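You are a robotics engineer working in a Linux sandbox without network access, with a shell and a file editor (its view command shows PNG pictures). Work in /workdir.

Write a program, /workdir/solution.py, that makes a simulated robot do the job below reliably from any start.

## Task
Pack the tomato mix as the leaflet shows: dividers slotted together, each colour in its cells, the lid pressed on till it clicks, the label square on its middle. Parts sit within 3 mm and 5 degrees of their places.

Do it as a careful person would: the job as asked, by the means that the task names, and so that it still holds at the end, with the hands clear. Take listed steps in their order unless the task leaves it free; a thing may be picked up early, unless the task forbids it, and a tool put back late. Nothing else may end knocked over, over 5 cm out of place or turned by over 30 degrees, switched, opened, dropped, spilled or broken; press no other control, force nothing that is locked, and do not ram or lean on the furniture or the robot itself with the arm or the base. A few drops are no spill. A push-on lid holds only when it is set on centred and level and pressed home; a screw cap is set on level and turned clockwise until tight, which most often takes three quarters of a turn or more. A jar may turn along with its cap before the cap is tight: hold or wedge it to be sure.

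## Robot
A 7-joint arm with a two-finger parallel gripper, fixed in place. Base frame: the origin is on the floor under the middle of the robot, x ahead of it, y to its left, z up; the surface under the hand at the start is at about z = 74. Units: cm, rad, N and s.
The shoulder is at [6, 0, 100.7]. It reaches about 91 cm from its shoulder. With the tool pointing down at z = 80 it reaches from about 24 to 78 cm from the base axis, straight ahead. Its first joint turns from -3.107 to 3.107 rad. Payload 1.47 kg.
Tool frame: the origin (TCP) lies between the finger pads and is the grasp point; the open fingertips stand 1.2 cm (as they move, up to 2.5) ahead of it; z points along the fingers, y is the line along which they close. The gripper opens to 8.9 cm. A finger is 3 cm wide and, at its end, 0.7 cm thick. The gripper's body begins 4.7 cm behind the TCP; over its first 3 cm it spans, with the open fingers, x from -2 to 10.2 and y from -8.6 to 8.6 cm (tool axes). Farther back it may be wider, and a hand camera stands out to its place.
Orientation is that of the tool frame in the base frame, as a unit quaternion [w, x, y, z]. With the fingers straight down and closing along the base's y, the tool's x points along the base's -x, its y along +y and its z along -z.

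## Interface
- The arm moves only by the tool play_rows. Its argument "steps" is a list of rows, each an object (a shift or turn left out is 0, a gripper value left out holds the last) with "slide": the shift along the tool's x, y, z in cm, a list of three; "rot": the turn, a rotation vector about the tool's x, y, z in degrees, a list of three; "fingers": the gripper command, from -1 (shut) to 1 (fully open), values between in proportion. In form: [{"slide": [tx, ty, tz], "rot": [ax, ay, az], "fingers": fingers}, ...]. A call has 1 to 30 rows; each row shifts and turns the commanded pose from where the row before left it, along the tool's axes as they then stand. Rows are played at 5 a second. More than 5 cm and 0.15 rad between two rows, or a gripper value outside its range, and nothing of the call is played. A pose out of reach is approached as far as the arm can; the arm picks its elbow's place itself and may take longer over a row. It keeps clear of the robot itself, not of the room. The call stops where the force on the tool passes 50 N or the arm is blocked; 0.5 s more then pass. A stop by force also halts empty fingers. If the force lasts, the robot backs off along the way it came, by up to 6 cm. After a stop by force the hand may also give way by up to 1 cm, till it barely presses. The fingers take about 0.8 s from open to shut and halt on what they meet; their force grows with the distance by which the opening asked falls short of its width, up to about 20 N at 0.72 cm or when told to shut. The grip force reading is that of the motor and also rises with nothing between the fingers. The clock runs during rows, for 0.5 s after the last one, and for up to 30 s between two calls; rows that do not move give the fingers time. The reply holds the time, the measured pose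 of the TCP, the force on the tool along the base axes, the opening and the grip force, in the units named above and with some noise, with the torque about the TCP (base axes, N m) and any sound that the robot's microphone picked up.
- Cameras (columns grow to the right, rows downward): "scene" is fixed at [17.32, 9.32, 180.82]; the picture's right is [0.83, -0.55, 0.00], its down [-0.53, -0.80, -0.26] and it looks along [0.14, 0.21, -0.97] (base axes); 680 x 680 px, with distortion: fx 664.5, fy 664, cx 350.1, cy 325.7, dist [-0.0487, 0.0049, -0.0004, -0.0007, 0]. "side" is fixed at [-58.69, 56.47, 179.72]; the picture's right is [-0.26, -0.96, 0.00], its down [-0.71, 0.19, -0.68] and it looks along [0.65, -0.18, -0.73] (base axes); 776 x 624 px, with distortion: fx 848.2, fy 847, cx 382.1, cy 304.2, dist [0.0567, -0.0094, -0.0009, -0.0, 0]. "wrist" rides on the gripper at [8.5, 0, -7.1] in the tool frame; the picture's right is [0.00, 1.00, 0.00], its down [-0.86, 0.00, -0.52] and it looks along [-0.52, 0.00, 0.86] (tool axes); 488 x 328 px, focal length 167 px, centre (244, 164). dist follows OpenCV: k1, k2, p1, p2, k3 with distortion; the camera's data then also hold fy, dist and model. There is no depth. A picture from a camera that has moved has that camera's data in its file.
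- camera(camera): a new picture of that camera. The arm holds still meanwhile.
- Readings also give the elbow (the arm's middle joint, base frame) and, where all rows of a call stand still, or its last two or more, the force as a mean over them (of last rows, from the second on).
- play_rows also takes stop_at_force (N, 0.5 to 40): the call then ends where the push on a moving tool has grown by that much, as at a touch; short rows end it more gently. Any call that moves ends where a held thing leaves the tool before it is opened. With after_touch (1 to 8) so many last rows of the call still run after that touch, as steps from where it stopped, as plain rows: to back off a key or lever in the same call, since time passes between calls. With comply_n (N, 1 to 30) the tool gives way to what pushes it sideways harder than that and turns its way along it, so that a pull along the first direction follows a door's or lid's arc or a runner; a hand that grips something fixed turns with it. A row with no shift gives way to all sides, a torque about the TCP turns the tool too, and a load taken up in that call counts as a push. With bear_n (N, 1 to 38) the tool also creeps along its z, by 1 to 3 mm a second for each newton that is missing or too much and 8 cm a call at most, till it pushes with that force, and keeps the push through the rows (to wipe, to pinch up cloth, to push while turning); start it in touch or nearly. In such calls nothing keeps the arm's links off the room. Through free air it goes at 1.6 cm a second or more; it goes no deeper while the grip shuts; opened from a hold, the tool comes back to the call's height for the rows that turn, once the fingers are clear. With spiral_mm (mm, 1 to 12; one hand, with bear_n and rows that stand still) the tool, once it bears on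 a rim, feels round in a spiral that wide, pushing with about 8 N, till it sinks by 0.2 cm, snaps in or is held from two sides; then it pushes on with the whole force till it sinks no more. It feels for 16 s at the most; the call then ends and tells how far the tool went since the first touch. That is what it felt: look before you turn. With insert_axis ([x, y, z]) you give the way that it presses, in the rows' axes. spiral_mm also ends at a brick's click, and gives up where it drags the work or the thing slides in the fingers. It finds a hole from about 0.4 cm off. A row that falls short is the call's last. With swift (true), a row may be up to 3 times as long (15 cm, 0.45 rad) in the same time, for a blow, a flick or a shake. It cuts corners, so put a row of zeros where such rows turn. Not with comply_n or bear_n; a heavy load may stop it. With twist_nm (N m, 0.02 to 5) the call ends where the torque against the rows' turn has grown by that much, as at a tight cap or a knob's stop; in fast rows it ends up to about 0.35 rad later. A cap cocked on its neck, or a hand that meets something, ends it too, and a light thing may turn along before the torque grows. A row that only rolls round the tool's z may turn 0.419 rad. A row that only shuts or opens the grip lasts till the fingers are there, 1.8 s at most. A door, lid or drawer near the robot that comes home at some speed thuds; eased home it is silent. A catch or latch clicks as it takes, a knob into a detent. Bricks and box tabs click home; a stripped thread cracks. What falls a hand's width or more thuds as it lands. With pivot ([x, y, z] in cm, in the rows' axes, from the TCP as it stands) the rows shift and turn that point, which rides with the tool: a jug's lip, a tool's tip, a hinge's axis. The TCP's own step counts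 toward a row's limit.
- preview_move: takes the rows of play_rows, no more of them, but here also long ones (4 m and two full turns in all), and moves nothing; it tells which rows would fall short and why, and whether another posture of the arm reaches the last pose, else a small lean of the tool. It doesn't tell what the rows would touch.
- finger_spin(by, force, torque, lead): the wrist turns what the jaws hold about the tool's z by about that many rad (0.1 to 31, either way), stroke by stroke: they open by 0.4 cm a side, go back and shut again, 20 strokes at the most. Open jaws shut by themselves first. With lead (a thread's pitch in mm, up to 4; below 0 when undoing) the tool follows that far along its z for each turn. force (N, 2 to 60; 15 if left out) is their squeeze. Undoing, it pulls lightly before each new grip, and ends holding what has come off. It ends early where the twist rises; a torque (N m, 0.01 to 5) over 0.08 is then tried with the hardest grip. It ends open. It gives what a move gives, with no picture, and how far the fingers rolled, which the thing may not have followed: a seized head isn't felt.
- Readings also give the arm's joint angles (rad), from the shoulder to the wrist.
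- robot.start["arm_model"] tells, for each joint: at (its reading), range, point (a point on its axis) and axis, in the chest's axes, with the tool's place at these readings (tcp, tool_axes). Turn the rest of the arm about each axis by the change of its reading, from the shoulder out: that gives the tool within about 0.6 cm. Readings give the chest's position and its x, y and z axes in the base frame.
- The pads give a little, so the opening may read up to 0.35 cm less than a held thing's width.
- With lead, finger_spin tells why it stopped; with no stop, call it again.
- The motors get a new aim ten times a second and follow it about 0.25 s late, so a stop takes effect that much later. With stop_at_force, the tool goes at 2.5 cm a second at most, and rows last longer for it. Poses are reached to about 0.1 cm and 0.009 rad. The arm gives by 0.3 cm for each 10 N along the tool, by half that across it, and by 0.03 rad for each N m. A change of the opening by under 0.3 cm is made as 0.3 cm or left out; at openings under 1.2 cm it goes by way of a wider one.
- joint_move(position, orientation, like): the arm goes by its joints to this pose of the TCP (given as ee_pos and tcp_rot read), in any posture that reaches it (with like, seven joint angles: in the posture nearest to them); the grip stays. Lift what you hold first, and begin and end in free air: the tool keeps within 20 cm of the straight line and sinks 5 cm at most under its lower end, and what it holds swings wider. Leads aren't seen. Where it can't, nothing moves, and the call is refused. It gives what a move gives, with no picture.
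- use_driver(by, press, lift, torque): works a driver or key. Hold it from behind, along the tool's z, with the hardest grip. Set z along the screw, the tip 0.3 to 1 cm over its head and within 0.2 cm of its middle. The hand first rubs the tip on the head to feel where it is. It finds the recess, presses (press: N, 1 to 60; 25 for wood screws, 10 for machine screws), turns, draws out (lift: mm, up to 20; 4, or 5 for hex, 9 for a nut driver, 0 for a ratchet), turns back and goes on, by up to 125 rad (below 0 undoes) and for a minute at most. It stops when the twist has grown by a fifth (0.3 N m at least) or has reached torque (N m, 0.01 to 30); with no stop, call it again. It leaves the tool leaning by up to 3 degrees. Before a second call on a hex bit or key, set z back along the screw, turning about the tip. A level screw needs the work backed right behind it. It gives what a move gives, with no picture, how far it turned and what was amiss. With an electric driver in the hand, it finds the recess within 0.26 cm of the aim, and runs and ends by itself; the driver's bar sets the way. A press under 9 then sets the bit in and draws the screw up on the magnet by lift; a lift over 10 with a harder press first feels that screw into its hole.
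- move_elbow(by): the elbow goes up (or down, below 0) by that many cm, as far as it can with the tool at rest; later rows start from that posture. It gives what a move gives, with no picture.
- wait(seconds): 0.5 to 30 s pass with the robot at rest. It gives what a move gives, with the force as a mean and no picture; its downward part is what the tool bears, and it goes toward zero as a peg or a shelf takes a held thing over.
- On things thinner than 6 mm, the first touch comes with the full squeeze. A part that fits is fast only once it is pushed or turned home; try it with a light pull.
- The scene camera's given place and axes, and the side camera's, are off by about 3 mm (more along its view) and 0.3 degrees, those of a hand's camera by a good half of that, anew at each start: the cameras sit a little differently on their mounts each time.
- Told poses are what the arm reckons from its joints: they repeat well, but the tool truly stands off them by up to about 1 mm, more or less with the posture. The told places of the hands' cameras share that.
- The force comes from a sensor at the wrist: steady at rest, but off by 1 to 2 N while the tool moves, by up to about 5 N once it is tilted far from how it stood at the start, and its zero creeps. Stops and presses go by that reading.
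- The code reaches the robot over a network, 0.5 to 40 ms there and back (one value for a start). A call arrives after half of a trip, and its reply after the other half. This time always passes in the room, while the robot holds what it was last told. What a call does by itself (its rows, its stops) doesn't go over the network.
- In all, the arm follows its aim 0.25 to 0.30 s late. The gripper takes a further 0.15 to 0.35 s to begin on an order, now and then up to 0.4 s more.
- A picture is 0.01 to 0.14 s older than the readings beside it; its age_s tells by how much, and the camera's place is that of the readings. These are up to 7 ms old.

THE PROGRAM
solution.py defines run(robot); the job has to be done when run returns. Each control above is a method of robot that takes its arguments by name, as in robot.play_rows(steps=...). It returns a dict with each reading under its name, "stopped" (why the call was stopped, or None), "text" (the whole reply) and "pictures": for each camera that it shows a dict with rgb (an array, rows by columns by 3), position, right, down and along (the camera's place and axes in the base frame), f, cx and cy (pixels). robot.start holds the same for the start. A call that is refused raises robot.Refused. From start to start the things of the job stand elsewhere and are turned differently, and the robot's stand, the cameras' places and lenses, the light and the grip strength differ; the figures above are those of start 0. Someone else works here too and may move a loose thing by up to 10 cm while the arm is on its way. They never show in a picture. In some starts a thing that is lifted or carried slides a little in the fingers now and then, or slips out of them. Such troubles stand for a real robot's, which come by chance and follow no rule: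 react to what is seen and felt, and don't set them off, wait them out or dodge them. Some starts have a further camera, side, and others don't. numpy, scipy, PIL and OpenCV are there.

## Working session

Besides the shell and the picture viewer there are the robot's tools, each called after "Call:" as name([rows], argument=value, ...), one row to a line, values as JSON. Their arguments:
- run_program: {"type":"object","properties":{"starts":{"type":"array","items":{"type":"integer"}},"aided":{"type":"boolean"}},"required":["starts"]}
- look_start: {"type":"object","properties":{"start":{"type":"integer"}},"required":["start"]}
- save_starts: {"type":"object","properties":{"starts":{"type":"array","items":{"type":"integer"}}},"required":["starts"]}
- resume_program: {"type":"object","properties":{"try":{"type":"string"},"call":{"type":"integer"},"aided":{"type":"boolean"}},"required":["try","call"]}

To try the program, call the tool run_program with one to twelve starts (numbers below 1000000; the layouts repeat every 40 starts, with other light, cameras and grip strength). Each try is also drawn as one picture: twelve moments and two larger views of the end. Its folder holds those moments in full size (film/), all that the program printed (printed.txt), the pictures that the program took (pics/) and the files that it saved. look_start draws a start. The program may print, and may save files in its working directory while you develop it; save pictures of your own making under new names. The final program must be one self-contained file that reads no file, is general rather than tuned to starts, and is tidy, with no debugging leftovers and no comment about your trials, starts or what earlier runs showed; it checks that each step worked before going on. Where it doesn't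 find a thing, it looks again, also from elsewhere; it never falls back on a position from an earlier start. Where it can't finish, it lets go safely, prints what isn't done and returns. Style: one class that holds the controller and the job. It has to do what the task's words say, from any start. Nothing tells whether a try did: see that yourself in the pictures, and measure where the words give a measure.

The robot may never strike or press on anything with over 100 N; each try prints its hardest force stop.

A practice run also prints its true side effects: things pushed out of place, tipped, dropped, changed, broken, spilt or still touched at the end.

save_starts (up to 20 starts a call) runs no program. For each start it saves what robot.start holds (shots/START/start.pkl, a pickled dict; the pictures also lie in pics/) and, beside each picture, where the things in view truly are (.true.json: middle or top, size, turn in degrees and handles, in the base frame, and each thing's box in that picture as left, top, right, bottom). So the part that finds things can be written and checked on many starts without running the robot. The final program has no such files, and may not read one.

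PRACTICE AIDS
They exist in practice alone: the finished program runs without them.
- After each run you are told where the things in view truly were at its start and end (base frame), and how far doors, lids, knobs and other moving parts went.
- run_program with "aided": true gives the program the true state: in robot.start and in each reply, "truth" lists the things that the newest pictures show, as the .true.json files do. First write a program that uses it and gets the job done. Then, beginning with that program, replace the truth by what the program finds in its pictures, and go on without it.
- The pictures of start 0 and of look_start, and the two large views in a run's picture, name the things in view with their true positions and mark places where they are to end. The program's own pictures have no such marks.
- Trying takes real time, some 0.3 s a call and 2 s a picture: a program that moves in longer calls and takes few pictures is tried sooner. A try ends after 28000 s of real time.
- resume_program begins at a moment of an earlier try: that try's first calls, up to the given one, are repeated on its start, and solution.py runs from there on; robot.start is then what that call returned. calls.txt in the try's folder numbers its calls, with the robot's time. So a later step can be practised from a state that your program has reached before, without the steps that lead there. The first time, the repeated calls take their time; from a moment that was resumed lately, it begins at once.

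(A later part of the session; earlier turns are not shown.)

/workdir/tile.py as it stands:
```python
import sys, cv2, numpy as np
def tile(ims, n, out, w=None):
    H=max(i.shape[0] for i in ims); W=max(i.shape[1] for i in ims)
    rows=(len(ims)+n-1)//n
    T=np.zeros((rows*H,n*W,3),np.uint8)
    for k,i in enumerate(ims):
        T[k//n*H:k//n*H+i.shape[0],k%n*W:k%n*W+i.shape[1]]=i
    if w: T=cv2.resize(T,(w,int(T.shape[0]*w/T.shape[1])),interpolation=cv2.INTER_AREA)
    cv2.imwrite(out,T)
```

Call:
run_program(starts=[112,113,114,115,116,117,118,119,120,121,122,123])

```text
start 112: the program ran to its end; ended at 679 s after 470 calls; force stops 0; side effects: none; picture: runs/074_start112/film.png
truly, at the start (base frame, cm): long divider middle [65.0, 10.9, 76.1], turned -68.0 degrees; short divider middle [53.9, 6.4, 76.1], turned -68.0 degrees; short divider middle [57.6, 7.9, 76.1], turned -68.0 degrees; short divider middle [61.3, 9.4, 76.1], turned -68.0 degrees; cocktail tomato middle [36.7, 53.7, 76.0], turned -129.0 degrees; cocktail tomato middle [40.1, 68.5, 76.0], turned -82.0 degrees; cocktail tomato middle [27.2, 52.7, 76.0], turned -35.0 degrees; cocktail tomato middle [41.1, 59.0, 76.0], turned 12.0 degrees; cocktail tomato middle [45.4, 64.2, 76.0], turned 59.0 degrees; cocktail tomato middle [31.5, 58.0, 76.0], turned 106.0 degrees; cocktail tomato middle [35.8, 63.3, 76.0], turned 153.0 degrees; cocktail tomato middle [32.4, 48.4, 76.0], turned -160.0 degrees; tomato label middle [15.5, 66.9, 81.0], turned -54.0 degrees; domed lid middle [67.8, 25.1, 75.0], turned -44.0 degrees; cell punnet middle [44.5, 33.9, 76.6], turned -45.0 degrees; pulp tray middle [36.3, 58.5, 74.7], turned -39.0 degrees
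truly, at the end (base frame, cm): long divider middle [44.5, 34.1, 76.5], turned -45.0 degrees; short divider middle [41.1, 37.5, 76.5], turned 45.0 degrees; short divider middle [48.0, 30.8, 76.5], turned 45.0 degrees; short divider middle [44.6, 34.1, 76.5], turned -135.0 degrees; cocktail tomato middle [37.7, 37.5, 76.6], turned -141.0 degrees; cocktail tomato middle [51.3, 30.7, 76.6], turned -93.0 degrees; cocktail tomato middle [44.5, 30.8, 76.6], turned -66.0 degrees; cocktail tomato middle [47.8, 27.5, 76.6], turned 7.0 degrees; cocktail tomato middle [41.1, 40.6, 76.6], turned 46.0 degrees; cocktail tomato middle [44.5, 37.5, 76.6], turned 77.0 degrees; cocktail tomato middle [47.9, 34.1, 76.6], turned 128.0 degrees; cocktail tomato middle [41.1, 34.2, 76.6], turned -168.0 degrees; tomato label middle [44.5, 34.0, 80.0], turned -44.0 degrees; domed lid middle [44.5, 34.1, 79.0], turned -45.0 degrees; cell punnet middle [44.5, 34.1, 76.6], turned -45.0 degrees; pulp tray middle [36.3, 58.5, 74.7], turned -39.0 degrees
short divider 2: it slipped out of the fingers
short divider 2: it slipped out of the fingers
The tomato mix is packed.

start 113: the program ran to its end; ended at 489 s after 358 calls; force stops 0; side effects: none; picture: runs/074_start113/film.png
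truly, at the start (base frame, cm): long divider middle [46.2, -29.5, 76.1], turned -94.0 degrees; short divider middle [34.3, -28.6, 76.1], turned -94.0 degrees; short divider middle [38.3, -28.9, 76.1], turned -94.0 degrees; short divider middle [42.2, -29.2, 76.1], turned -94.0 degrees; cocktail tomato middle [46.7, 22.4, 76.0], turned 173.0 degrees; cocktail tomato middle [61.0, 27.4, 76.0], turned -140.0 degrees; cocktail tomato middle [40.8, 30.0, 76.0], turned -93.0 degrees; cocktail tomato middle [53.4, 21.5, 76.0], turned -46.0 degrees; cocktail tomato middle [60.2, 20.6, 76.0], turned 1.0 degrees; cocktail tomato middle [47.5, 29.1, 76.0], turned 48.0 degrees; cocktail tomato middle [54.3, 28.2, 76.0], turned 95.0 degrees; cocktail tomato middle [39.9, 23.3, 76.0], turned 142.0 degrees; tomato label middle [42.5, 45.8, 81.0], turned -108.0 degrees; domed lid middle [65.6, -27.6, 75.0], turned -166.0 degrees; pulp tray middle [50.5, 25.3, 74.7], turned -97.0 degrees; narrow label dispenser middle [47.9, 44.0, 77.6], turned -108.0 degrees
truly, at the end (base frame, cm): long divider middle [50.5, 2.5, 76.5], turned 90.0 degrees; short divider middle [50.6, 2.5, 76.5], turned 0.0 degrees; short divider middle [50.6, 7.3, 76.5], turned 0.0 degrees; short divider middle [50.5, -2.4, 76.5], turned 0.0 degrees; cocktail tomato middle [48.3, 9.6, 76.6], turned 143.0 degrees; cocktail tomato middle [52.8, -4.7, 76.6], turned -169.0 degrees; cocktail tomato middle [53.1, 9.6, 76.6], turned -137.0 degrees; cocktail tomato middle [48.0, -4.7, 76.6], turned -75.0 degrees; cocktail tomato middle [48.1, 0.1, 76.6], turned -22.0 degrees; cocktail tomato middle [53.0, 4.7, 76.6], turned 10.0 degrees; cocktail tomato middle [53.0, -0.1, 76.6], turned 66.0 degrees; cocktail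 tomato middle [48.3, 4.8, 76.6], turned 107.0 degrees; tomato label middle [50.5, 2.5, 80.0], turned -90.0 degrees; domed lid middle [50.5, 2.5, 79.0], turned -90.0 degrees; cell punnet middle [50.5, 2.5, 76.6], turned -90.0 degrees; pulp tray middle [50.5, 25.3, 74.7], turned -97.0 degrees
The tomato mix is packed.

start 114: the program ran to its end; ended at 472 s after 349 calls; force stops 0; side effects: none; picture: runs/074_start114/film.png
truly, at the start (base frame, cm): long divider middle [69.2, 14.3, 76.1], turned -47.0 degrees; short divider middle [60.4, 6.2, 76.1], turned -47.0 degrees; short divider middle [63.3, 8.9, 76.1], turned -47.0 degrees; short divider middle [66.3, 11.6, 76.1], turned -47.0 degrees; cocktail tomato middle [34.7, 44.6, 76.0], turned -123.0 degrees; cocktail tomato middle [36.6, 59.7, 76.0], turned -76.0 degrees; cocktail tomato middle [25.3, 42.7, 76.0], turned -29.0 degrees; cocktail tomato middle [38.5, 50.3, 76.0], turned 18.0 degrees; cocktail tomato middle [42.2, 55.9, 76.0], turned 65.0 degrees; cocktail tomato middle [29.1, 48.3, 76.0], turned 112.0 degrees; cocktail tomato middle [32.8, 54.0, 76.0], turned 159.0 degrees; cocktail tomato middle [31.0, 38.9, 76.0], turned -154.0 degrees; tomato label middle [16.6, 58.0, 81.0], turned -41.0 degrees; domed lid middle [87.8, 23.9, 75.0], turned 168.0 degrees; narrow label dispenser middle [20.4, 62.3, 77.6], turned -41.0 degrees; pulp tray middle [33.8, 49.3, 74.7], turned -33.0 degrees
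truly, at the end (base frame, cm): long divider middle [51.6, 34.1, 76.5], turned -45.0 degrees; short divider middle [51.7, 34.1, 76.5], turned 45.0 degrees; short divider middle [55.1, 30.7, 76.5], turned 45.0 degrees; short divider middle [48.2, 37.6, 76.5], turned 45.0 degrees; cocktail tomato middle [44.9, 37.5, 76.6], turned -133.0 degrees; cocktail tomato middle [58.4, 30.7, 76.6], turned -99.0 degrees; cocktail tomato middle [48.2, 40.9, 76.6], turned -51.0 degrees; cocktail tomato middle [55.1, 27.3, 76.6], turned 11.0 degrees; cocktail tomato middle [51.8, 30.6, 76.6], turned 50.0 degrees; cocktail tomato middle [51.7, 37.5, 76.6], turned 91.0 degrees; cocktail tomato middle [55.1, 34.1, 76.6], turned 142.0 degrees; cocktail tomato middle [48.3, 34.1, 76.6], turned -172.0 degrees; tomato label middle [51.7, 34.1, 80.0], turned -45.0 degrees; domed lid middle [51.7, 34.1, 79.0], turned 135.0 degrees; cell punnet middle [51.7, 34.1, 76.6], turned -45.0 degrees; pulp tray middle [33.8, 49.3, 74.7], turned -33.0 degrees
The tomato mix is packed.

start 115: the program ran to its end; ended at 459 s after 335 calls; force stops 0; side effects: none; picture: runs/074_start115/film.png
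truly, at the start (base frame, cm): long divider middle [66.7, 11.1, 76.1], turned -66.0 degrees; short divider middle [55.8, 6.2, 76.1], turned -66.0 degrees; short divider middle [59.4, 7.8, 76.1], turned -66.0 degrees; short divider middle [63.1, 9.5, 76.1], turned -66.0 degrees; cocktail tomato middle [27.7, 45.8, 76.0], turned -133.0 degrees; cocktail tomato middle [32.1, 60.3, 76.0], turned -86.0 degrees; cocktail tomato middle [18.1, 45.5, 76.0], turned -39.0 degrees; cocktail tomato middle [32.4, 50.7, 76.0], turned 8.0 degrees; cocktail tomato middle [37.0, 55.7, 76.0], turned 55.0 degrees; cocktail tomato middle [22.7, 50.4, 76.0], turned 102.0 degrees; cocktail tomato middle [27.4, 55.4, 76.0], turned 149.0 degrees; cocktail tomato middle [23.0, 40.8, 76.0], turned -164.0 degrees; tomato label middle [14.2, 64.8, 81.0], turned -79.0 degrees; domed lid middle [73.2, 28.6, 75.0], turned -25.0 degrees; pulp tray middle [27.6, 50.6, 74.7], turned -43.0 degrees; cell punnet middle [44.5, 33.9, 76.6], turned -45.0 degrees
truly, at the end (base frame, cm): long divider middle [44.6, 34.1, 76.5], turned -45.0 degrees; short divider middle [41.2, 37.6, 76.5], turned 45.0 degrees; short divider middle [44.6, 34.1, 76.5], turned 45.0 degrees; short divider middle [48.0, 30.7, 76.5], turned 45.0 degrees; cocktail tomato middle [37.7, 37.5, 76.6], turned -146.0 degrees; cocktail tomato middle [51.4, 30.6, 76.6], turned -105.0 degrees; cocktail tomato middle [41.1, 40.9, 76.6], turned -66.0 degrees; cocktail tomato middle [47.9, 27.4, 76.6], turned -10.0 degrees; cocktail tomato middle [44.7, 30.7, 76.6], turned 42.0 degrees; cocktail tomato middle [44.6, 37.4, 76.6], turned 81.0 degrees; cocktail tomato middle [48.0, 34.2, 76.6], turned 122.0 degrees; cocktail tomato middle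 [41.2, 34.2, 76.6], turned 174.0 degrees; tomato label middle [44.6, 34.1, 80.0], turned -45.0 degrees; domed lid middle [44.6, 34.1, 79.0], turned -45.0 degrees; cell punnet middle [44.6, 34.1, 76.6], turned -45.0 degrees; pulp tray middle [27.6, 50.6, 74.7], turned -43.0 degrees
The tomato mix is packed.

start 116: the program ran to its end; ended at 473 s after 353 calls; force stops 0; side effects: none; picture: runs/074_start116/film.png
truly, at the start (base frame, cm): long divider middle [56.3, 8.6, 76.1], turned -48.0 degrees; short divider middle [47.4, 0.6, 76.1], turned -48.0 degrees; short divider middle [50.3, 3.3, 76.1], turned -48.0 degrees; short divider middle [53.3, 6.0, 76.1], turned -48.0 degrees; cocktail tomato middle [14.9, 45.3, 76.0], turned -133.0 degrees; cocktail tomato middle [19.3, 59.8, 76.0], turned -86.0 degrees; cocktail tomato middle [5.2, 45.0, 76.0], turned -39.0 degrees; cocktail tomato middle [19.5, 50.2, 76.0], turned 8.0 degrees; cocktail tomato middle [24.2, 55.1, 76.0], turned 55.0 degrees; cocktail tomato middle [9.9, 49.9, 76.0], turned 102.0 degrees; cocktail tomato middle [14.6, 54.9, 76.0], turned 149.0 degrees; cocktail tomato middle [10.2, 40.3, 76.0], turned -164.0 degrees; tomato label middle [3.2, 57.1, 81.0], turned -22.0 degrees; domed lid middle [68.4, 21.4, 75.0], turned -33.0 degrees; narrow label dispenser middle [5.3, 62.4, 77.6], turned -22.0 degrees; pulp tray middle [14.7, 50.1, 74.7], turned -43.0 degrees
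truly, at the end (base frame, cm): long divider middle [37.6, 34.0, 76.5], turned 135.0 degrees; short divider middle [41.0, 30.6, 76.5], turned 45.0 degrees; short divider middle [37.5, 34.0, 76.5], turned 45.0 degrees; short divider middle [34.1, 37.5, 76.5], turned 45.0 degrees; cocktail tomato middle [30.8, 37.5, 76.6], turned -173.0 degrees; cocktail tomato middle [44.3, 30.7, 76.6], turned -120.0 degrees; cocktail tomato middle [34.2, 40.9, 76.6], turned -87.0 degrees; cocktail tomato middle [41.0, 27.3, 76.6], turned -29.0 degrees; cocktail tomato middle [37.5, 30.7, 76.6], turned 28.0 degrees; cocktail tomato middle [37.6, 37.4, 76.6], turned 60.0 degrees; cocktail tomato middle [41.0, 34.1, 76.6], turned 118.0 degrees; cocktail tomato middle [34.2, 34.1, 76.6], turned 150.0 degrees; tomato label middle [37.6, 34.1, 80.0], turned -45.0 degrees; domed lid middle [37.6, 34.0, 79.0], turned 135.0 degrees; cell punnet middle [37.6, 34.0, 76.6], turned -45.0 degrees; leaflet middle [54.6, 57.7, 87.3], turned -51.0 degrees
label square on the lid: it found no way there; nothing moved
letting go: it found no way there; nothing moved
The tomato mix is packed.

start 117: the program ran to its end; ended at 461 s after 337 calls; force stops 0; side effects: none; picture: runs/074_start117/film.png
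truly, at the start (base frame, cm): long divider middle [42.5, -33.7, 76.1], turned -106.0 degrees; short divider middle [31.0, -30.3, 76.1], turned -106.0 degrees; short divider middle [34.8, -31.4, 76.1], turned -106.0 degrees; short divider middle [38.7, -32.5, 76.1], turned -106.0 degrees; cocktail tomato middle [47.7, 11.9, 76.0], turned -176.0 degrees; cocktail tomato middle [60.7, 19.7, 76.0], turned -129.0 degrees; cocktail tomato middle [40.4, 18.1, 76.0], turned -82.0 degrees; cocktail tomato middle [54.5, 12.4, 76.0], turned -35.0 degrees; cocktail tomato middle [61.2, 13.0, 76.0], turned 12.0 degrees; cocktail tomato middle [47.2, 18.7, 76.0], turned 59.0 degrees; cocktail tomato middle [53.9, 19.2, 76.0], turned 106.0 degrees; cocktail tomato middle [40.9, 11.4, 76.0], turned 153.0 degrees; tomato label middle [55.7, 31.3, 81.0], turned -56.0 degrees; domed lid middle [58.0, -36.9, 75.0], turned -96.0 degrees; cell punnet middle [45.5, -7.5, 76.6], turned -90.0 degrees; pulp tray middle [50.8, 15.5, 74.7], turned -86.0 degrees
truly, at the end (base frame, cm): long divider middle [45.6, -7.4, 76.5], turned -90.0 degrees; short divider middle [45.6, -7.4, 76.5], turned 0.0 degrees; short divider middle [45.6, -12.3, 76.5], turned 0.0 degrees; short divider middle [45.6, -2.6, 76.5], turned 0.0 degrees; cocktail tomato middle [43.3, -0.3, 76.6], turned 170.0 degrees; cocktail tomato middle [48.0, -14.6, 76.6], turned -143.0 degrees; cocktail tomato middle [48.0, -0.2, 76.6], turned -105.0 degrees; cocktail tomato middle [43.2, -14.6, 76.6], turned -47.0 degrees; cocktail tomato middle [43.3, -9.8, 76.6], turned 0.0 degrees; cocktail tomato middle [48.1, -5.0, 76.6], turned 38.0 degrees; cocktail tomato middle [48.1, -9.8, 76.6], turned 84.0 degrees; cocktail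 tomato middle [43.3, -5.0, 76.6], turned 138.0 degrees; tomato label middle [45.6, -7.6, 80.0], turned -90.0 degrees; domed lid middle [45.6, -7.4, 79.0], turned -90.0 degrees; cell punnet middle [45.6, -7.4, 76.6], turned -90.0 degrees; pulp tray middle [50.8, 15.5, 74.7], turned -86.0 degrees
The tomato mix is packed.

start 118: the program ran to its end; ended at 536 s after 387 calls; force stops 0; side effects: none; picture: runs/074_start118/film.png
truly, at the start (base frame, cm): long divider middle [58.7, 22.3, 76.1], turned -72.0 degrees; short divider middle [47.3, 18.7, 76.1], turned -72.0 degrees; short divider middle [51.1, 19.9, 76.1], turned -72.0 degrees; short divider middle [54.9, 21.1, 76.1], turned -72.0 degrees; cocktail tomato middle [20.9, 60.1, 76.0], turned -131.0 degrees; cocktail tomato middle [24.8, 74.8, 76.0], turned -84.0 degrees; cocktail tomato middle [11.3, 59.4, 76.0], turned -37.0 degrees; cocktail tomato middle [25.4, 65.2, 76.0], turned 10.0 degrees; cocktail tomato middle [29.9, 70.3, 76.0], turned 57.0 degrees; cocktail tomato middle [15.8, 64.5, 76.0], turned 104.0 degrees; cocktail tomato middle [20.3, 69.6, 76.0], turned 151.0 degrees; cocktail tomato middle [16.5, 54.9, 76.0], turned -162.0 degrees; tomato label middle [13.0, 77.5, 81.0], turned -43.0 degrees; domed lid middle [66.9, 35.5, 75.0], turned -49.0 degrees; divider rack middle [53.0, 20.5, 74.7], turned -72.0 degrees; cell punnet middle [33.9, 44.5, 76.6], turned -45.0 degrees
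truly, at the end (base frame, cm): long divider middle [34.1, 44.6, 76.5], turned -45.0 degrees; short divider middle [30.6, 48.0, 76.5], turned -135.0 degrees; short divider middle [37.5, 41.2, 76.5], turned -135.0 degrees; short divider middle [34.0, 44.6, 76.5], turned -135.0 degrees; cocktail tomato middle [27.3, 48.1, 76.6], turned -165.0 degrees; cocktail tomato middle [40.7, 41.2, 76.6], turned -116.0 degrees; cocktail tomato middle [30.6, 51.5, 76.6], turned -76.0 degrees; cocktail tomato middle [37.4, 37.8, 76.6], turned -22.0 degrees; cocktail tomato middle [34.1, 41.3, 76.6], turned 32.0 degrees; cocktail tomato middle [34.0, 48.0, 76.6], turned 68.0 degrees; cocktail tomato middle [37.4, 44.6, 76.6], turned 117.0 degrees; cocktail tomato middle [30.8, 44.7, 76.6], turned 160.0 degrees; tomato label middle [34.1, 44.6, 80.0], turned -45.0 degrees; domed lid middle [34.1, 44.6, 79.0], turned 135.0 degrees; cell punnet middle [34.1, 44.6, 76.6], turned -45.0 degrees; pulp tray middle [20.6, 64.9, 74.7], turned -41.0 degrees
The tomato mix is packed.

start 119: the program ran to its end; ended at 433 s after 335 calls; force stops 0; side effects: none; picture: runs/074_start119/film.png
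truly, at the start (base frame, cm): long divider middle [59.7, 11.9, 76.1], turned -33.0 degrees; short divider middle [53.1, 1.9, 76.1], turned -33.0 degrees; short divider middle [55.3, 5.3, 76.1], turned -33.0 degrees; short divider middle [57.5, 8.6, 76.1], turned -33.0 degrees; cocktail tomato middle [24.4, 41.8, 76.0], turned -127.0 degrees; cocktail tomato middle [27.3, 56.8, 76.0], turned -80.0 degrees; cocktail tomato middle [14.9, 40.5, 76.0], turned -33.0 degrees; cocktail tomato middle [28.6, 47.2, 76.0], turned 14.0 degrees; cocktail tomato middle [32.7, 52.6, 76.0], turned 61.0 degrees; cocktail tomato middle [19.0, 46.0, 76.0], turned 108.0 degrees; cocktail tomato middle [23.2, 51.4, 76.0], turned 155.0 degrees; cocktail tomato middle [20.3, 36.4, 76.0], turned -158.0 degrees; tomato label middle [6.9, 56.5, 81.0], turned -68.0 degrees; domed lid middle [75.3, 17.1, 75.0], turned 159.0 degrees; narrow label dispenser middle [12.2, 58.6, 77.6], turned -68.0 degrees; pulp tray middle [23.8, 46.6, 74.7], turned -37.0 degrees
truly, at the end (base frame, cm): long divider middle [41.0, 30.4, 76.5], turned -45.0 degrees; short divider middle [41.1, 30.5, 76.5], turned 45.0 degrees; short divider middle [44.5, 27.0, 76.5], turned 45.0 degrees; short divider middle [37.6, 33.9, 76.5], turned 45.0 degrees; cocktail tomato middle [34.3, 33.9, 76.6], turned -147.0 degrees; cocktail tomato middle [47.8, 27.1, 76.6], turned -97.0 degrees; cocktail tomato middle [37.7, 37.2, 76.6], turned -60.0 degrees; cocktail tomato middle [44.5, 23.6, 76.6], turned -5.0 degrees; cocktail tomato middle [41.0, 27.1, 76.6], turned 48.0 degrees; cocktail tomato middle [41.0, 33.8, 76.6], turned 84.0 degrees; cocktail tomato middle [44.4, 30.5, 76.6], turned 127.0 degrees; cocktail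 tomato middle [37.6, 30.5, 76.6], turned -179.0 degrees; tomato label middle [41.0, 30.6, 80.0], turned -45.0 degrees; domed lid middle [41.0, 30.4, 79.0], turned 135.0 degrees; cell punnet middle [41.0, 30.4, 76.6], turned -45.0 degrees; pulp tray middle [23.8, 46.6, 74.7], turned -37.0 degrees
The tomato mix is packed.

start 120: the program ran to its end; ended at 459 s after 335 calls; force stops 0; side effects: none; picture: runs/074_start120/film.png
truly, at the start (base frame, cm): long divider middle [56.3, 10.7, 76.1], turned -56.0 degrees; short divider middle [46.3, 4.0, 76.1], turned -56.0 degrees; short divider middle [49.7, 6.2, 76.1], turned -56.0 degrees; short divider middle [53.0, 8.5, 76.1], turned -56.0 degrees; cocktail tomato middle [20.3, 42.6, 76.0], turned -126.0 degrees; cocktail tomato middle [22.9, 57.6, 76.0], turned -79.0 degrees; cocktail tomato middle [10.8, 41.2, 76.0], turned -32.0 degrees; cocktail tomato middle [24.3, 48.1, 76.0], turned 15.0 degrees; cocktail tomato middle [28.4, 53.5, 76.0], turned 62.0 degrees; cocktail tomato middle [14.8, 46.6, 76.0], turned 109.0 degrees; cocktail tomato middle [18.9, 52.1, 76.0], turned 156.0 degrees; cocktail tomato middle [16.3, 37.1, 76.0], turned -157.0 degrees; tomato label middle [5.4, 62.8, 81.0], turned -64.0 degrees; domed lid middle [69.4, 31.2, 75.0], turned 141.0 degrees; pulp tray middle [19.6, 47.4, 74.7], turned -36.0 degrees; narrow label dispenser middle [10.5, 65.4, 77.6], turned -64.0 degrees
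truly, at the end (base frame, cm): long divider middle [37.5, 34.1, 76.5], turned 135.0 degrees; short divider middle [34.1, 37.5, 76.5], turned 45.0 degrees; short divider middle [37.5, 34.1, 76.5], turned 45.0 degrees; short divider middle [40.9, 30.6, 76.5], turned 45.0 degrees; cocktail tomato middle [30.6, 37.6, 76.6], turned -153.0 degrees; cocktail tomato middle [44.2, 30.6, 76.6], turned -104.0 degrees; cocktail tomato middle [34.0, 40.9, 76.6], turned -66.0 degrees; cocktail tomato middle [40.8, 27.3, 76.6], turned -10.0 degrees; cocktail tomato middle [37.4, 30.7, 76.6], turned 46.0 degrees; cocktail tomato middle [37.5, 37.6, 76.6], turned 78.0 degrees; cocktail tomato middle [40.9, 34.0, 76.6], turned 119.0 degrees; cocktail tomato middle [34.1, 34.2, 76.6], turned 174.0 degrees; tomato label middle [37.4, 34.1, 80.0], turned -45.0 degrees; domed lid middle [37.5, 34.1, 79.0], turned -45.0 degrees; cell punnet middle [37.5, 34.1, 76.6], turned -45.0 degrees; pulp tray middle [19.6, 47.4, 74.7], turned -36.0 degrees
The tomato mix is packed.

start 121: the program ran to its end; ended at 475 s after 346 calls; force stops 0; side effects: none; picture: runs/074_start121/film.png
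truly, at the start (base frame, cm): long divider middle [67.1, 12.2, 76.1], turned -53.0 degrees; short divider middle [57.5, 5.0, 76.1], turned -53.0 degrees; short divider middle [60.7, 7.4, 76.1], turned -53.0 degrees; short divider middle [63.9, 9.8, 76.1], turned -53.0 degrees; cocktail tomato middle [30.8, 48.7, 76.0], turned -143.0 degrees; cocktail tomato middle [37.6, 62.3, 76.0], turned -96.0 degrees; cocktail tomato middle [21.3, 50.0, 76.0], turned -49.0 degrees; cocktail tomato middle [36.2, 52.7, 76.0], turned -2.0 degrees; cocktail tomato middle [41.7, 56.8, 76.0], turned 45.0 degrees; cocktail tomato middle [26.7, 54.1, 76.0], turned 92.0 degrees; cocktail tomato middle [32.1, 58.2, 76.0], turned 139.0 degrees; cocktail tomato middle [25.3, 44.6, 76.0], turned -174.0 degrees; tomato label middle [25.7, 73.5, 81.0], turned -53.0 degrees; domed lid middle [78.1, 22.5, 75.0], turned 142.0 degrees; pulp tray middle [31.5, 53.4, 74.7], turned -53.0 degrees; cell punnet middle [48.1, 37.5, 76.6], turned -45.0 degrees
truly, at the end (base frame, cm): long divider middle [48.1, 37.7, 76.5], turned -45.0 degrees; short divider middle [44.7, 41.1, 76.5], turned 45.0 degrees; short divider middle [48.2, 37.7, 76.5], turned 45.0 degrees; short divider middle [51.5, 34.3, 76.5], turned 45.0 degrees; cocktail tomato middle [41.3, 41.2, 76.6], turned -163.0 degrees; cocktail tomato middle [55.0, 34.3, 76.6], turned -113.0 degrees; cocktail tomato middle [44.8, 44.4, 76.6], turned -77.0 degrees; cocktail tomato middle [51.3, 31.0, 76.6], turned -20.0 degrees; cocktail tomato middle [48.1, 34.4, 76.6], turned 33.0 degrees; cocktail tomato middle [48.1, 41.1, 76.6], turned 69.0 degrees; cocktail tomato middle [51.4, 37.7, 76.6], turned 115.0 degrees; cocktail tomato middle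 [44.8, 37.7, 76.6], turned 162.0 degrees; tomato label middle [48.2, 37.7, 80.0], turned -45.0 degrees; domed lid middle [48.1, 37.6, 79.0], turned 135.0 degrees; cell punnet middle [48.1, 37.6, 76.6], turned -45.0 degrees; pulp tray middle [31.5, 53.4, 74.7], turned -53.0 degrees
The tomato mix is packed.

start 122: the program ran to its end; ended at 453 s after 335 calls; force stops 0; side effects: none; picture: runs/074_start122/film.png
truly, at the start (base frame, cm): long divider middle [55.8, -23.7, 76.1], turned -121.0 degrees; short divider middle [45.5, -17.5, 76.1], turned -121.0 degrees; short divider middle [48.9, -19.6, 76.1], turned -121.0 degrees; short divider middle [52.4, -21.7, 76.1], turned -121.0 degrees; cocktail tomato middle [53.2, 28.9, 76.0], turned -178.0 degrees; cocktail tomato middle [66.5, 36.2, 76.0], turned -131.0 degrees; cocktail tomato middle [46.1, 35.4, 76.0], turned -84.0 degrees; cocktail tomato middle [59.9, 29.2, 76.0], turned -37.0 degrees; cocktail tomato middle [66.7, 29.4, 76.0], turned 10.0 degrees; cocktail tomato middle [52.9, 35.7, 76.0], turned 57.0 degrees; cocktail tomato middle [59.7, 35.9, 76.0], turned 104.0 degrees; cocktail tomato middle [46.4, 28.6, 76.0], turned 151.0 degrees; tomato label middle [45.3, 51.3, 81.0], turned -89.0 degrees; domed lid middle [70.3, -9.5, 75.0], turned 80.0 degrees; divider rack middle [50.6, -20.6, 74.7], turned -121.0 degrees; cell punnet middle [55.5, 7.5, 76.6], turned -90.0 degrees
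truly, at the end (base frame, cm): long divider middle [55.5, 7.3, 76.5], turned -90.0 degrees; short divider middle [55.5, 12.2, 76.5], turned -180.0 degrees; short divider middle [55.6, 7.3, 76.5], turned -180.0 degrees; short divider middle [55.6, 2.5, 76.5], turned 180.0 degrees; cocktail tomato middle [53.1, 14.5, 76.6], turned 143.0 degrees; cocktail tomato middle [57.9, 0.1, 76.6], turned -161.0 degrees; cocktail tomato middle [58.0, 14.5, 76.6], turned -125.0 degrees; cocktail tomato middle [53.2, 0.0, 76.6], turned -72.0 degrees; cocktail tomato middle [53.2, 5.0, 76.6], turned -14.0 degrees; cocktail tomato middle [57.9, 9.7, 76.6], turned 21.0 degrees; cocktail tomato middle [58.1, 4.9, 76.6], turned 77.0 degrees; cocktail tomato middle [53.2, 9.7, 76.6], turned 112.0 degrees; tomato label middle [55.5, 7.4, 80.0], turned -90.0 degrees; domed lid middle [55.5, 7.4, 79.0], turned 90.0 degrees; cell punnet middle [55.5, 7.4, 76.6], turned -90.0 degrees; pulp tray middle [56.4, 32.4, 74.7], turned -88.0 degrees
The tomato mix is packed.

start 123: the program ran to its end; ended at 465 s after 340 calls; force stops 0; side effects: none; picture: runs/074_start123/film.png
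truly, at the start (base frame, cm): long divider middle [45.4, -33.9, 76.1], turned -82.0 degrees; short divider middle [33.5, -35.6, 76.1], turned -82.0 degrees; short divider middle [37.5, -35.0, 76.1], turned -82.0 degrees; short divider middle [41.4, -34.4, 76.1], turned -82.0 degrees; cocktail tomato middle [43.1, 12.1, 76.0], turned -175.0 degrees; cocktail tomato middle [56.0, 20.1, 76.0], turned -128.0 degrees; cocktail tomato middle [35.7, 18.3, 76.0], turned -81.0 degrees; cocktail tomato middle [49.9, 12.7, 76.0], turned -34.0 degrees; cocktail tomato middle [56.6, 13.3, 76.0], turned 13.0 degrees; cocktail tomato middle [42.5, 18.9, 76.0], turned 60.0 degrees; cocktail tomato middle [49.3, 19.5, 76.0], turned 107.0 degrees; cocktail tomato middle [36.3, 11.5, 76.0], turned 154.0 degrees; tomato label middle [55.0, 29.7, 81.0], turned -70.0 degrees; domed lid middle [58.9, -30.4, 75.0], turned -90.0 degrees; pulp tray middle [46.2, 15.8, 74.7], turned -85.0 degrees; cell punnet middle [45.5, -7.5, 76.6], turned -90.0 degrees
truly, at the end (base frame, cm): long divider middle [45.5, -7.5, 76.5], turned -90.0 degrees; short divider middle [45.6, -2.6, 76.5], turned 0.0 degrees; short divider middle [45.5, -12.3, 76.5], turned 0.0 degrees; short divider middle [45.5, -7.4, 76.5], turned 0.0 degrees; cocktail tomato middle [43.2, -0.1, 76.6], turned 169.0 degrees; cocktail tomato middle [47.9, -14.6, 76.6], turned -140.0 degrees; cocktail tomato middle [47.9, -0.3, 76.6], turned -104.0 degrees; cocktail tomato middle [43.1, -14.7, 76.6], turned -48.0 degrees; cocktail tomato middle [43.1, -9.9, 76.6], turned 3.0 degrees; cocktail tomato middle [48.0, -5.1, 76.6], turned 40.0 degrees; cocktail tomato middle [48.0, -9.9, 76.6], turned 80.0 degrees; cocktail tomato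 middle [43.2, -5.2, 76.6], turned 137.0 degrees; tomato label middle [45.4, -7.4, 80.0], turned -90.0 degrees; domed lid middle [45.5, -7.4, 79.0], turned -90.0 degrees; cell punnet middle [45.5, -7.4, 76.6], turned -90.0 degrees; pulp tray middle [46.2, 15.8, 74.7], turned -85.0 degrees
The tomato mix is packed.
```

```bash
cd /workdir && ls runs/074_start116 && cat off.py | head -50; tail -45 runs/074_start116/calls.txt | cut -c1-220
```

```text
calls.txt
film
film.png
pics
printed.txt
solution.py
import sys,glob,pickle,time,numpy as np,cv2
from tile import tile
src=''.join(open(f'src/{n}.py').read() for n in('a_head','b_motion','c_eyes','d_job'))+'''
    def __init__(self): pass
    @staticmethod
    def tip(w): return np.interp(w, [3.6, 4.5, 5.3, 6.7, 8.9], [2.48, 2.37, 2.28, 1.97, 1.28])
'''
exec(src)
def load(run):
    L=pickle.load(open((glob.glob(f'runs/{run}') or sorted(glob.glob(f'runs/{run}*')))[-1]+'/log.pkl','rb'))
    P=Packer(); P.random=np.random.default_rng(0); P.gains={}; P.mount_error=np.zeros(6)
    W=[l for l in L if l['cam']=='wrist']
    P.mount=np.median([l['R'].T@(np.array(l['pic']['position'])-l['p']) for l in W],0)
    P.mount_axes=Rotation.from_matrix([np.array([l['pic'][k] for k in('right','down','along')])@l['R'] for l in W]).mean().as_matrix()
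    c=[l for l in L if l['cam']=='scene'][0]['pic']; o,a=np.array(c['position']),np.array(c['along']); P.centre=o+a*(74-o[2])/a[2]
    T={}
    for l in L:
        for t in l['truth']: T.setdefault(t['name'],t)
        l['T']=dict(T); T={**T,**{t['name']:t for t in l['truth']}}; l['T']=T
    return P,L
def pic(P,l): return P.prepare(l['pic'],l['cam'],l['opening'])
def tag(L,t): return [l for l in L if l['tag']==t]
def tru(l,name,near=None):
    c=[t for t in l['truth'] if t['name']==name] or [l['T'][name]]
    t=min(c,key=lambda t:0 if near is None else np.linalg.norm(np.array(t['centre'][:2])-near[:2]))
    return np.array(t['centre'],float),np.radians(t['yaw'])
def err(f,t,per=np.pi):
    if f is None: return 'None'
    d=(np.r_[f[0][:2],0]-np.r_[t[0][:2],0]); return '(%.2f %.2f %.1f%s)'%(d@unit(t[1]),d@unit(t[1]+np.pi/2),np.degrees(wrap(f[1]-t[1],per)),' v%.2f'%f[2] if len(f)>2 else '')
def calib(P,L):
    pic(P,tag(L,'over')[0]); V=tag(L,'punnet')[:4]; t=tru(V[0],'cell punnet')
    x,sh=P.fit_punnet([pic(P,l) for l in V],t[0]+[.3,.2,0],t[1]+.02,True); P.mount_error=x[3:]; return x,sh,t
def load2(run):
    P,L=load(run); pic(P,L[0]); P.mount_error=L[-1]['mount_error']; P.leaflet=None; P.punnet=[l['punnet'] for l in L if l['punnet'] is not None][0]; return P,L
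298 413.6 s play_rows
299 415.0 s play_rows
300 416.8 s play_rows
301 417.8 s wait
302 417.8 s camera
303 419.4 s joint_move
304 420.4 s joint_move
305 421.2 s play_rows
306 422.1 s joint_move
307 423.1 s joint_move
308 424.9 s joint_move
309 425.8 s joint_move
310 427.7 s joint_move
311 429.1 s play_rows
312 430.7 s play_rows
313 431.7 s wait
314 431.7 s camera
315 432.5 s play_rows
316 434.9 s play_rows
317 436.0 s play_rows
318 437.4 s play_rows
319 438.7 s play_rows
320 440.0 s play_rows
321 441.1 s play_rows
322 443.3 s play_rows
323 444.7 s play_rows
324 445.8 s play_rows
325 451.4 s play_rows
326 453.3 s play_rows
327 454.5 s play_rows
328 455.2 s play_rows
329 456.0 s play_rows
330 457.7 s play_rows
331 458.9 s play_rows
332 459.6 s play_rows
333 460.4 s play_rows
334 462.1 s play_rows
335 463.2 s play_rows
336 464.0 s play_rows
337 465.2 s play_rows
338 466.2 s wait
339 466.2 s camera
340 471.8 s play_rows
341 472.8 s wait
342 472.8 s camera
```

View /workdir/runs/074_start116/film.png

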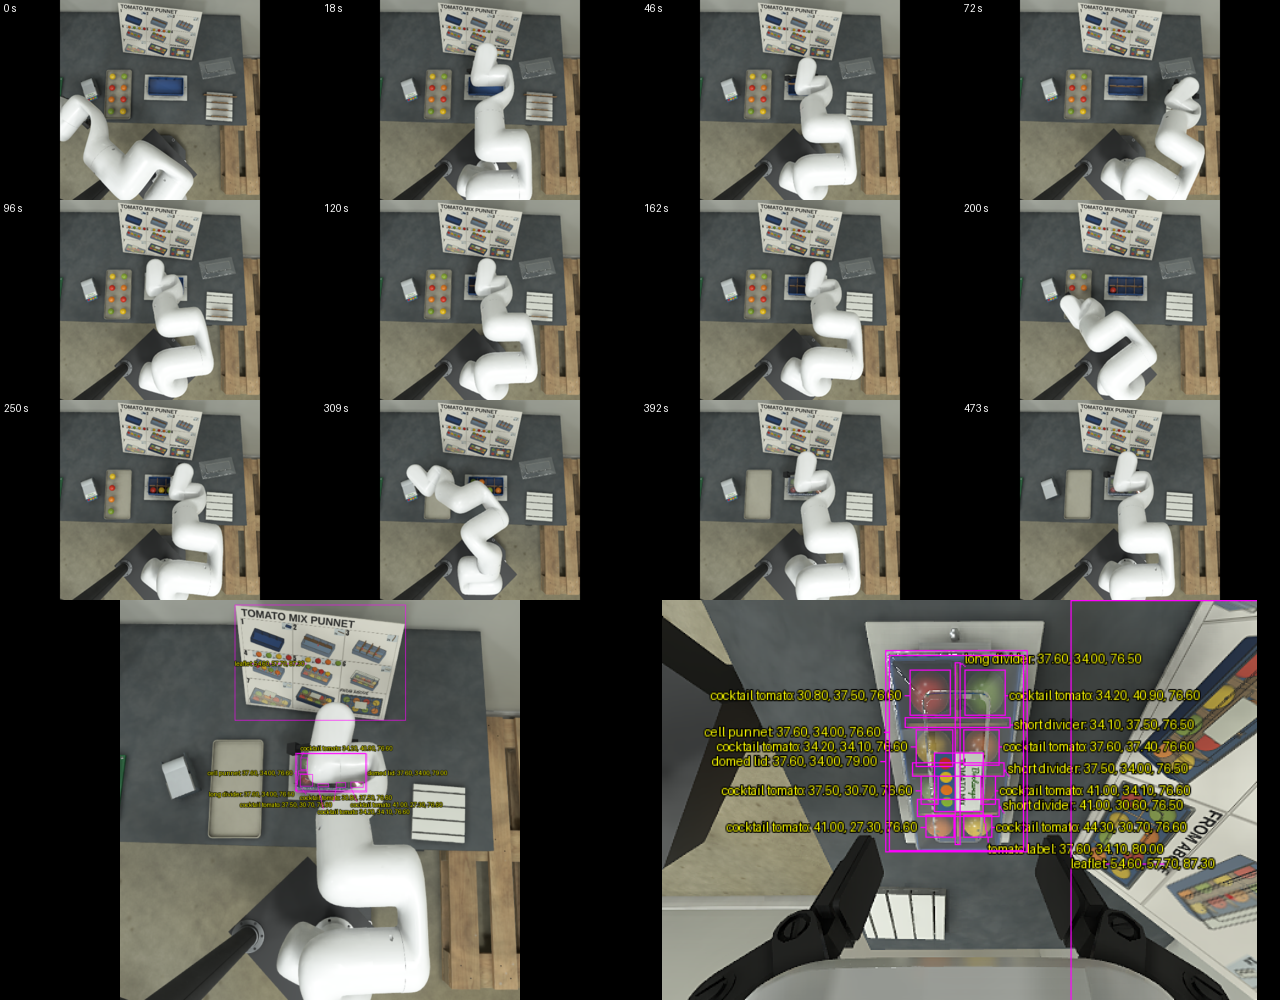

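```bash
cd /workdir && cat > dev74.py <<'E'
import numpy as np
D={112:((44.5,34.1,-45),[(44.5,34.1)],[(41.1,37.5),(48.0,30.8),(44.6,34.1)],[(37.7,37.5),(51.3,30.7),(44.5,30.8),(47.8,27.5),(41.1,40.6),(44.5,37.5),(47.9,34.1),(41.1,34.2)],(44.5,34.0)),
113:((50.5,2.5,-90),[(50.5,2.5)],[(50.6,2.5),(50.6,7.3),(50.5,-2.4)],[(48.3,9.6),(52.8,-4.7),(53.1,9.6),(48.0,-4.7),(48.1,.1),(53,4.7),(53,-.1),(48.3,4.8)],(50.5,2.5)),
114:((51.7,34.1,-45),[(51.6,34.1)],[(51.7,34.1),(55.1,30.7),(48.2,37.6)],[(44.9,37.5),(58.4,30.7),(48.2,40.9),(55.1,27.3),(51.8,30.6),(51.7,37.5),(55.1,34.1),(48.3,34.1)],(51.7,34.1)),
115:((44.6,34.1,-45),[(44.6,34.1)],[(41.2,37.6),(44.6,34.1),(48,30.7)],[(37.7,37.5),(51.4,30.6),(41.1,40.9),(47.9,27.4),(44.7,30.7),(44.6,37.4),(48,34.2),(41.2,34.2)],(44.6,34.1)),
116:((37.6,34.0,-45),[(37.6,34)],[(41,30.6),(37.5,34),(34.1,37.5)],[(30.8,37.5),(44.3,30.7),(34.2,40.9),(41,27.3),(37.5,30.7),(37.6,37.4),(41,34.1),(34.2,34.1)],(37.6,34.1)),
117:((45.6,-7.4,-90),[(45.6,-7.4)],[(45.6,-7.4),(45.6,-12.3),(45.6,-2.6)],[(43.3,-.3),(48,-14.6),(48,-.2),(43.2,-14.6),(43.3,-9.8),(48.1,-5),(48.1,-9.8),(43.3,-5)],(45.6,-7.6)),
118:((34.1,44.6,-45),[(34.1,44.6)],[(30.6,48),(37.5,41.2),(34,44.6)],[(27.3,48.1),(40.7,41.2),(30.6,51.5),(37.4,37.8),(34.1,41.3),(34,48),(37.4,44.6),(30.8,44.7)],(34.1,44.6)),
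119:((41.0,30.4,-45),[(41,30.4)],[(41.1,30.5),(44.5,27),(37.6,33.9)],[(34.3,33.9),(47.8,27.1),(37.7,37.2),(44.5,23.6),(41,27.1),(41,33.8),(44.4,30.5),(37.6,30.5)],(41,30.6)),
120:((37.5,34.1,-45),[(37.5,34.1)],[(34.1,37.5),(37.5,34.1),(40.9,30.6)],[(30.6,37.6),(44.2,30.6),(34,40.9),(40.8,27.3),(37.4,30.7),(37.5,37.6),(40.9,34),(34.1,34.2)],(37.4,34.1)),
121:((48.1,37.6,-45),[(48.1,37.7)],[(44.7,41.1),(48.2,37.7),(51.5,34.3)],[(41.3,41.2),(55,34.3),(44.8,44.4),(51.3,31),(48.1,34.4),(48.1,41.1),(51.4,37.7),(44.8,37.7)],(48.2,37.7)),
122:((55.5,7.4,-90),[(55.5,7.3)],[(55.5,12.2),(55.6,7.3),(55.6,2.5)],[(53.1,14.5),(57.9,.1),(58,14.5),(53.2,0),(53.2,5),(57.9,9.7),(58.1,4.9),(53.2,9.7)],(55.5,7.4)),
123:((45.5,-7.4,-90),[(45.5,-7.5)],[(45.6,-2.6),(45.5,-12.3),(45.5,-7.4)],[(43.2,-.1),(47.9,-14.6),(47.9,-.3),(43.1,-14.7),(43.1,-9.9),(48,-5.1),(48,-9.9),(43.2,-5.2)],(45.4,-7.4))}
for s,(p,L,S,T,lab) in D.items():
    a=np.radians(p[2]);R=np.array([[np.cos(a),-np.sin(a)],[np.sin(a),np.cos(a)]])
    loc=lambda q:(np.array(q)-p[:2])@R
    def dev(q,pl): return min(np.linalg.norm(loc(q)-x) for x in pl)
    cells=[np.array([4.8*(c-1.5),4.8*(r-.5)]) for c in range(4) for r in range(2)]
    print(s,'long %.2f'%dev(L[0],[np.zeros(2)]),'short %.2f'%max(dev(q,[np.array([4.8*k,0]) for k in(-1,0,1)]) for q in S),'tom',np.round([dev(q,cells) for q in T],2),'label %.2f'%dev(lab,[np.zeros(2)]))
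E
python3 dev74.py; grep -l "no way" runs/*/printed.txt; sed -n 283,312p runs/074_start116/calls.txt
```

```text
112 long 0.00 short 0.14 tom [0.01 0.01 0.09 0.21 0.29 0.01 0.01 0.1 ] label 0.10
113 long 0.00 short 0.10 tom [0.22 0.1  0.22 0.1  0.   0.22 0.22 0.22] label 0.00
114 long 0.10 short 0.15 tom [0.01 0.09 0.11 0.01 0.15 0.01 0.01 0.01] label 0.00
115 long 0.00 short 0.11 tom [0.11 0.11 0.11 0.13 0.1  0.09 0.1  0.1 ] label 0.00
116 long 0.00 short 0.15 tom [0.11 0.13 0.11 0.09 0.14 0.01 0.1  0.1 ] label 0.10
117 long 0.00 short 0.10 tom [0.14 0.   0.   0.   0.1  0.1  0.1  0.1 ] label 0.20
118 long 0.00 short 0.11 tom [0.11 0.19 0.15 0.09 0.09 0.1  0.09 0.14] label 0.00
119 long 0.00 short 0.14 tom [0.14 0.09 0.09 0.11 0.09 0.01 0.1  0.1 ] label 0.20
120 long 0.00 short 0.11 tom [0.15 0.14 0.11 0.09 0.1  0.11 0.1  0.1 ] label 0.10
121 long 0.10 short 0.14 tom [0.21 0.15 0.09 0.27 0.19 0.11 0.14 0.14] label 0.14
122 long 0.10 short 0.14 tom [0.1  0.1  0.14 0.22 0.1  0.1  0.22 0.14] label 0.00
123 long 0.10 short 0.10 tom [0.14 0.   0.1  0.1  0.1  0.14 0.14 0.22] label 0.10
runs/010_start0/printed.txt
runs/036_start10/printed.txt
runs/036_start13/printed.txt
runs/036_start4/printed.txt
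runs/036_start6/printed.txt
runs/037_start6/printed.txt
runs/038_start6/printed.txt
runs/042_start19/printed.txt
runs/074_start116/printed.txt
283 392.1 s play_rows
284 393.1 s wait
285 393.1 s camera
286 397.7 s play_rows
287 398.7 s wait
288 398.7 s camera
289 402.6 s play_rows
290 405.5 s joint_move
291 406.6 s wait
292 406.6 s camera
293 408.1 s play_rows
294 409.7 s play_rows
295 411.0 s play_rows
296 411.9 s play_rows
297 412.7 s play_rows
298 413.6 s play_rows
299 415.0 s play_rows
300 416.8 s play_rows
301 417.8 s wait
302 417.8 s camera
303 419.4 s joint_move
304 420.4 s joint_move
305 421.2 s play_rows
306 422.1 s joint_move
307 423.1 s joint_move
308 424.9 s joint_move
309 425.8 s joint_move
310 427.7 s joint_move
311 429.1 s play_rows
312 430.7 s play_rows
```

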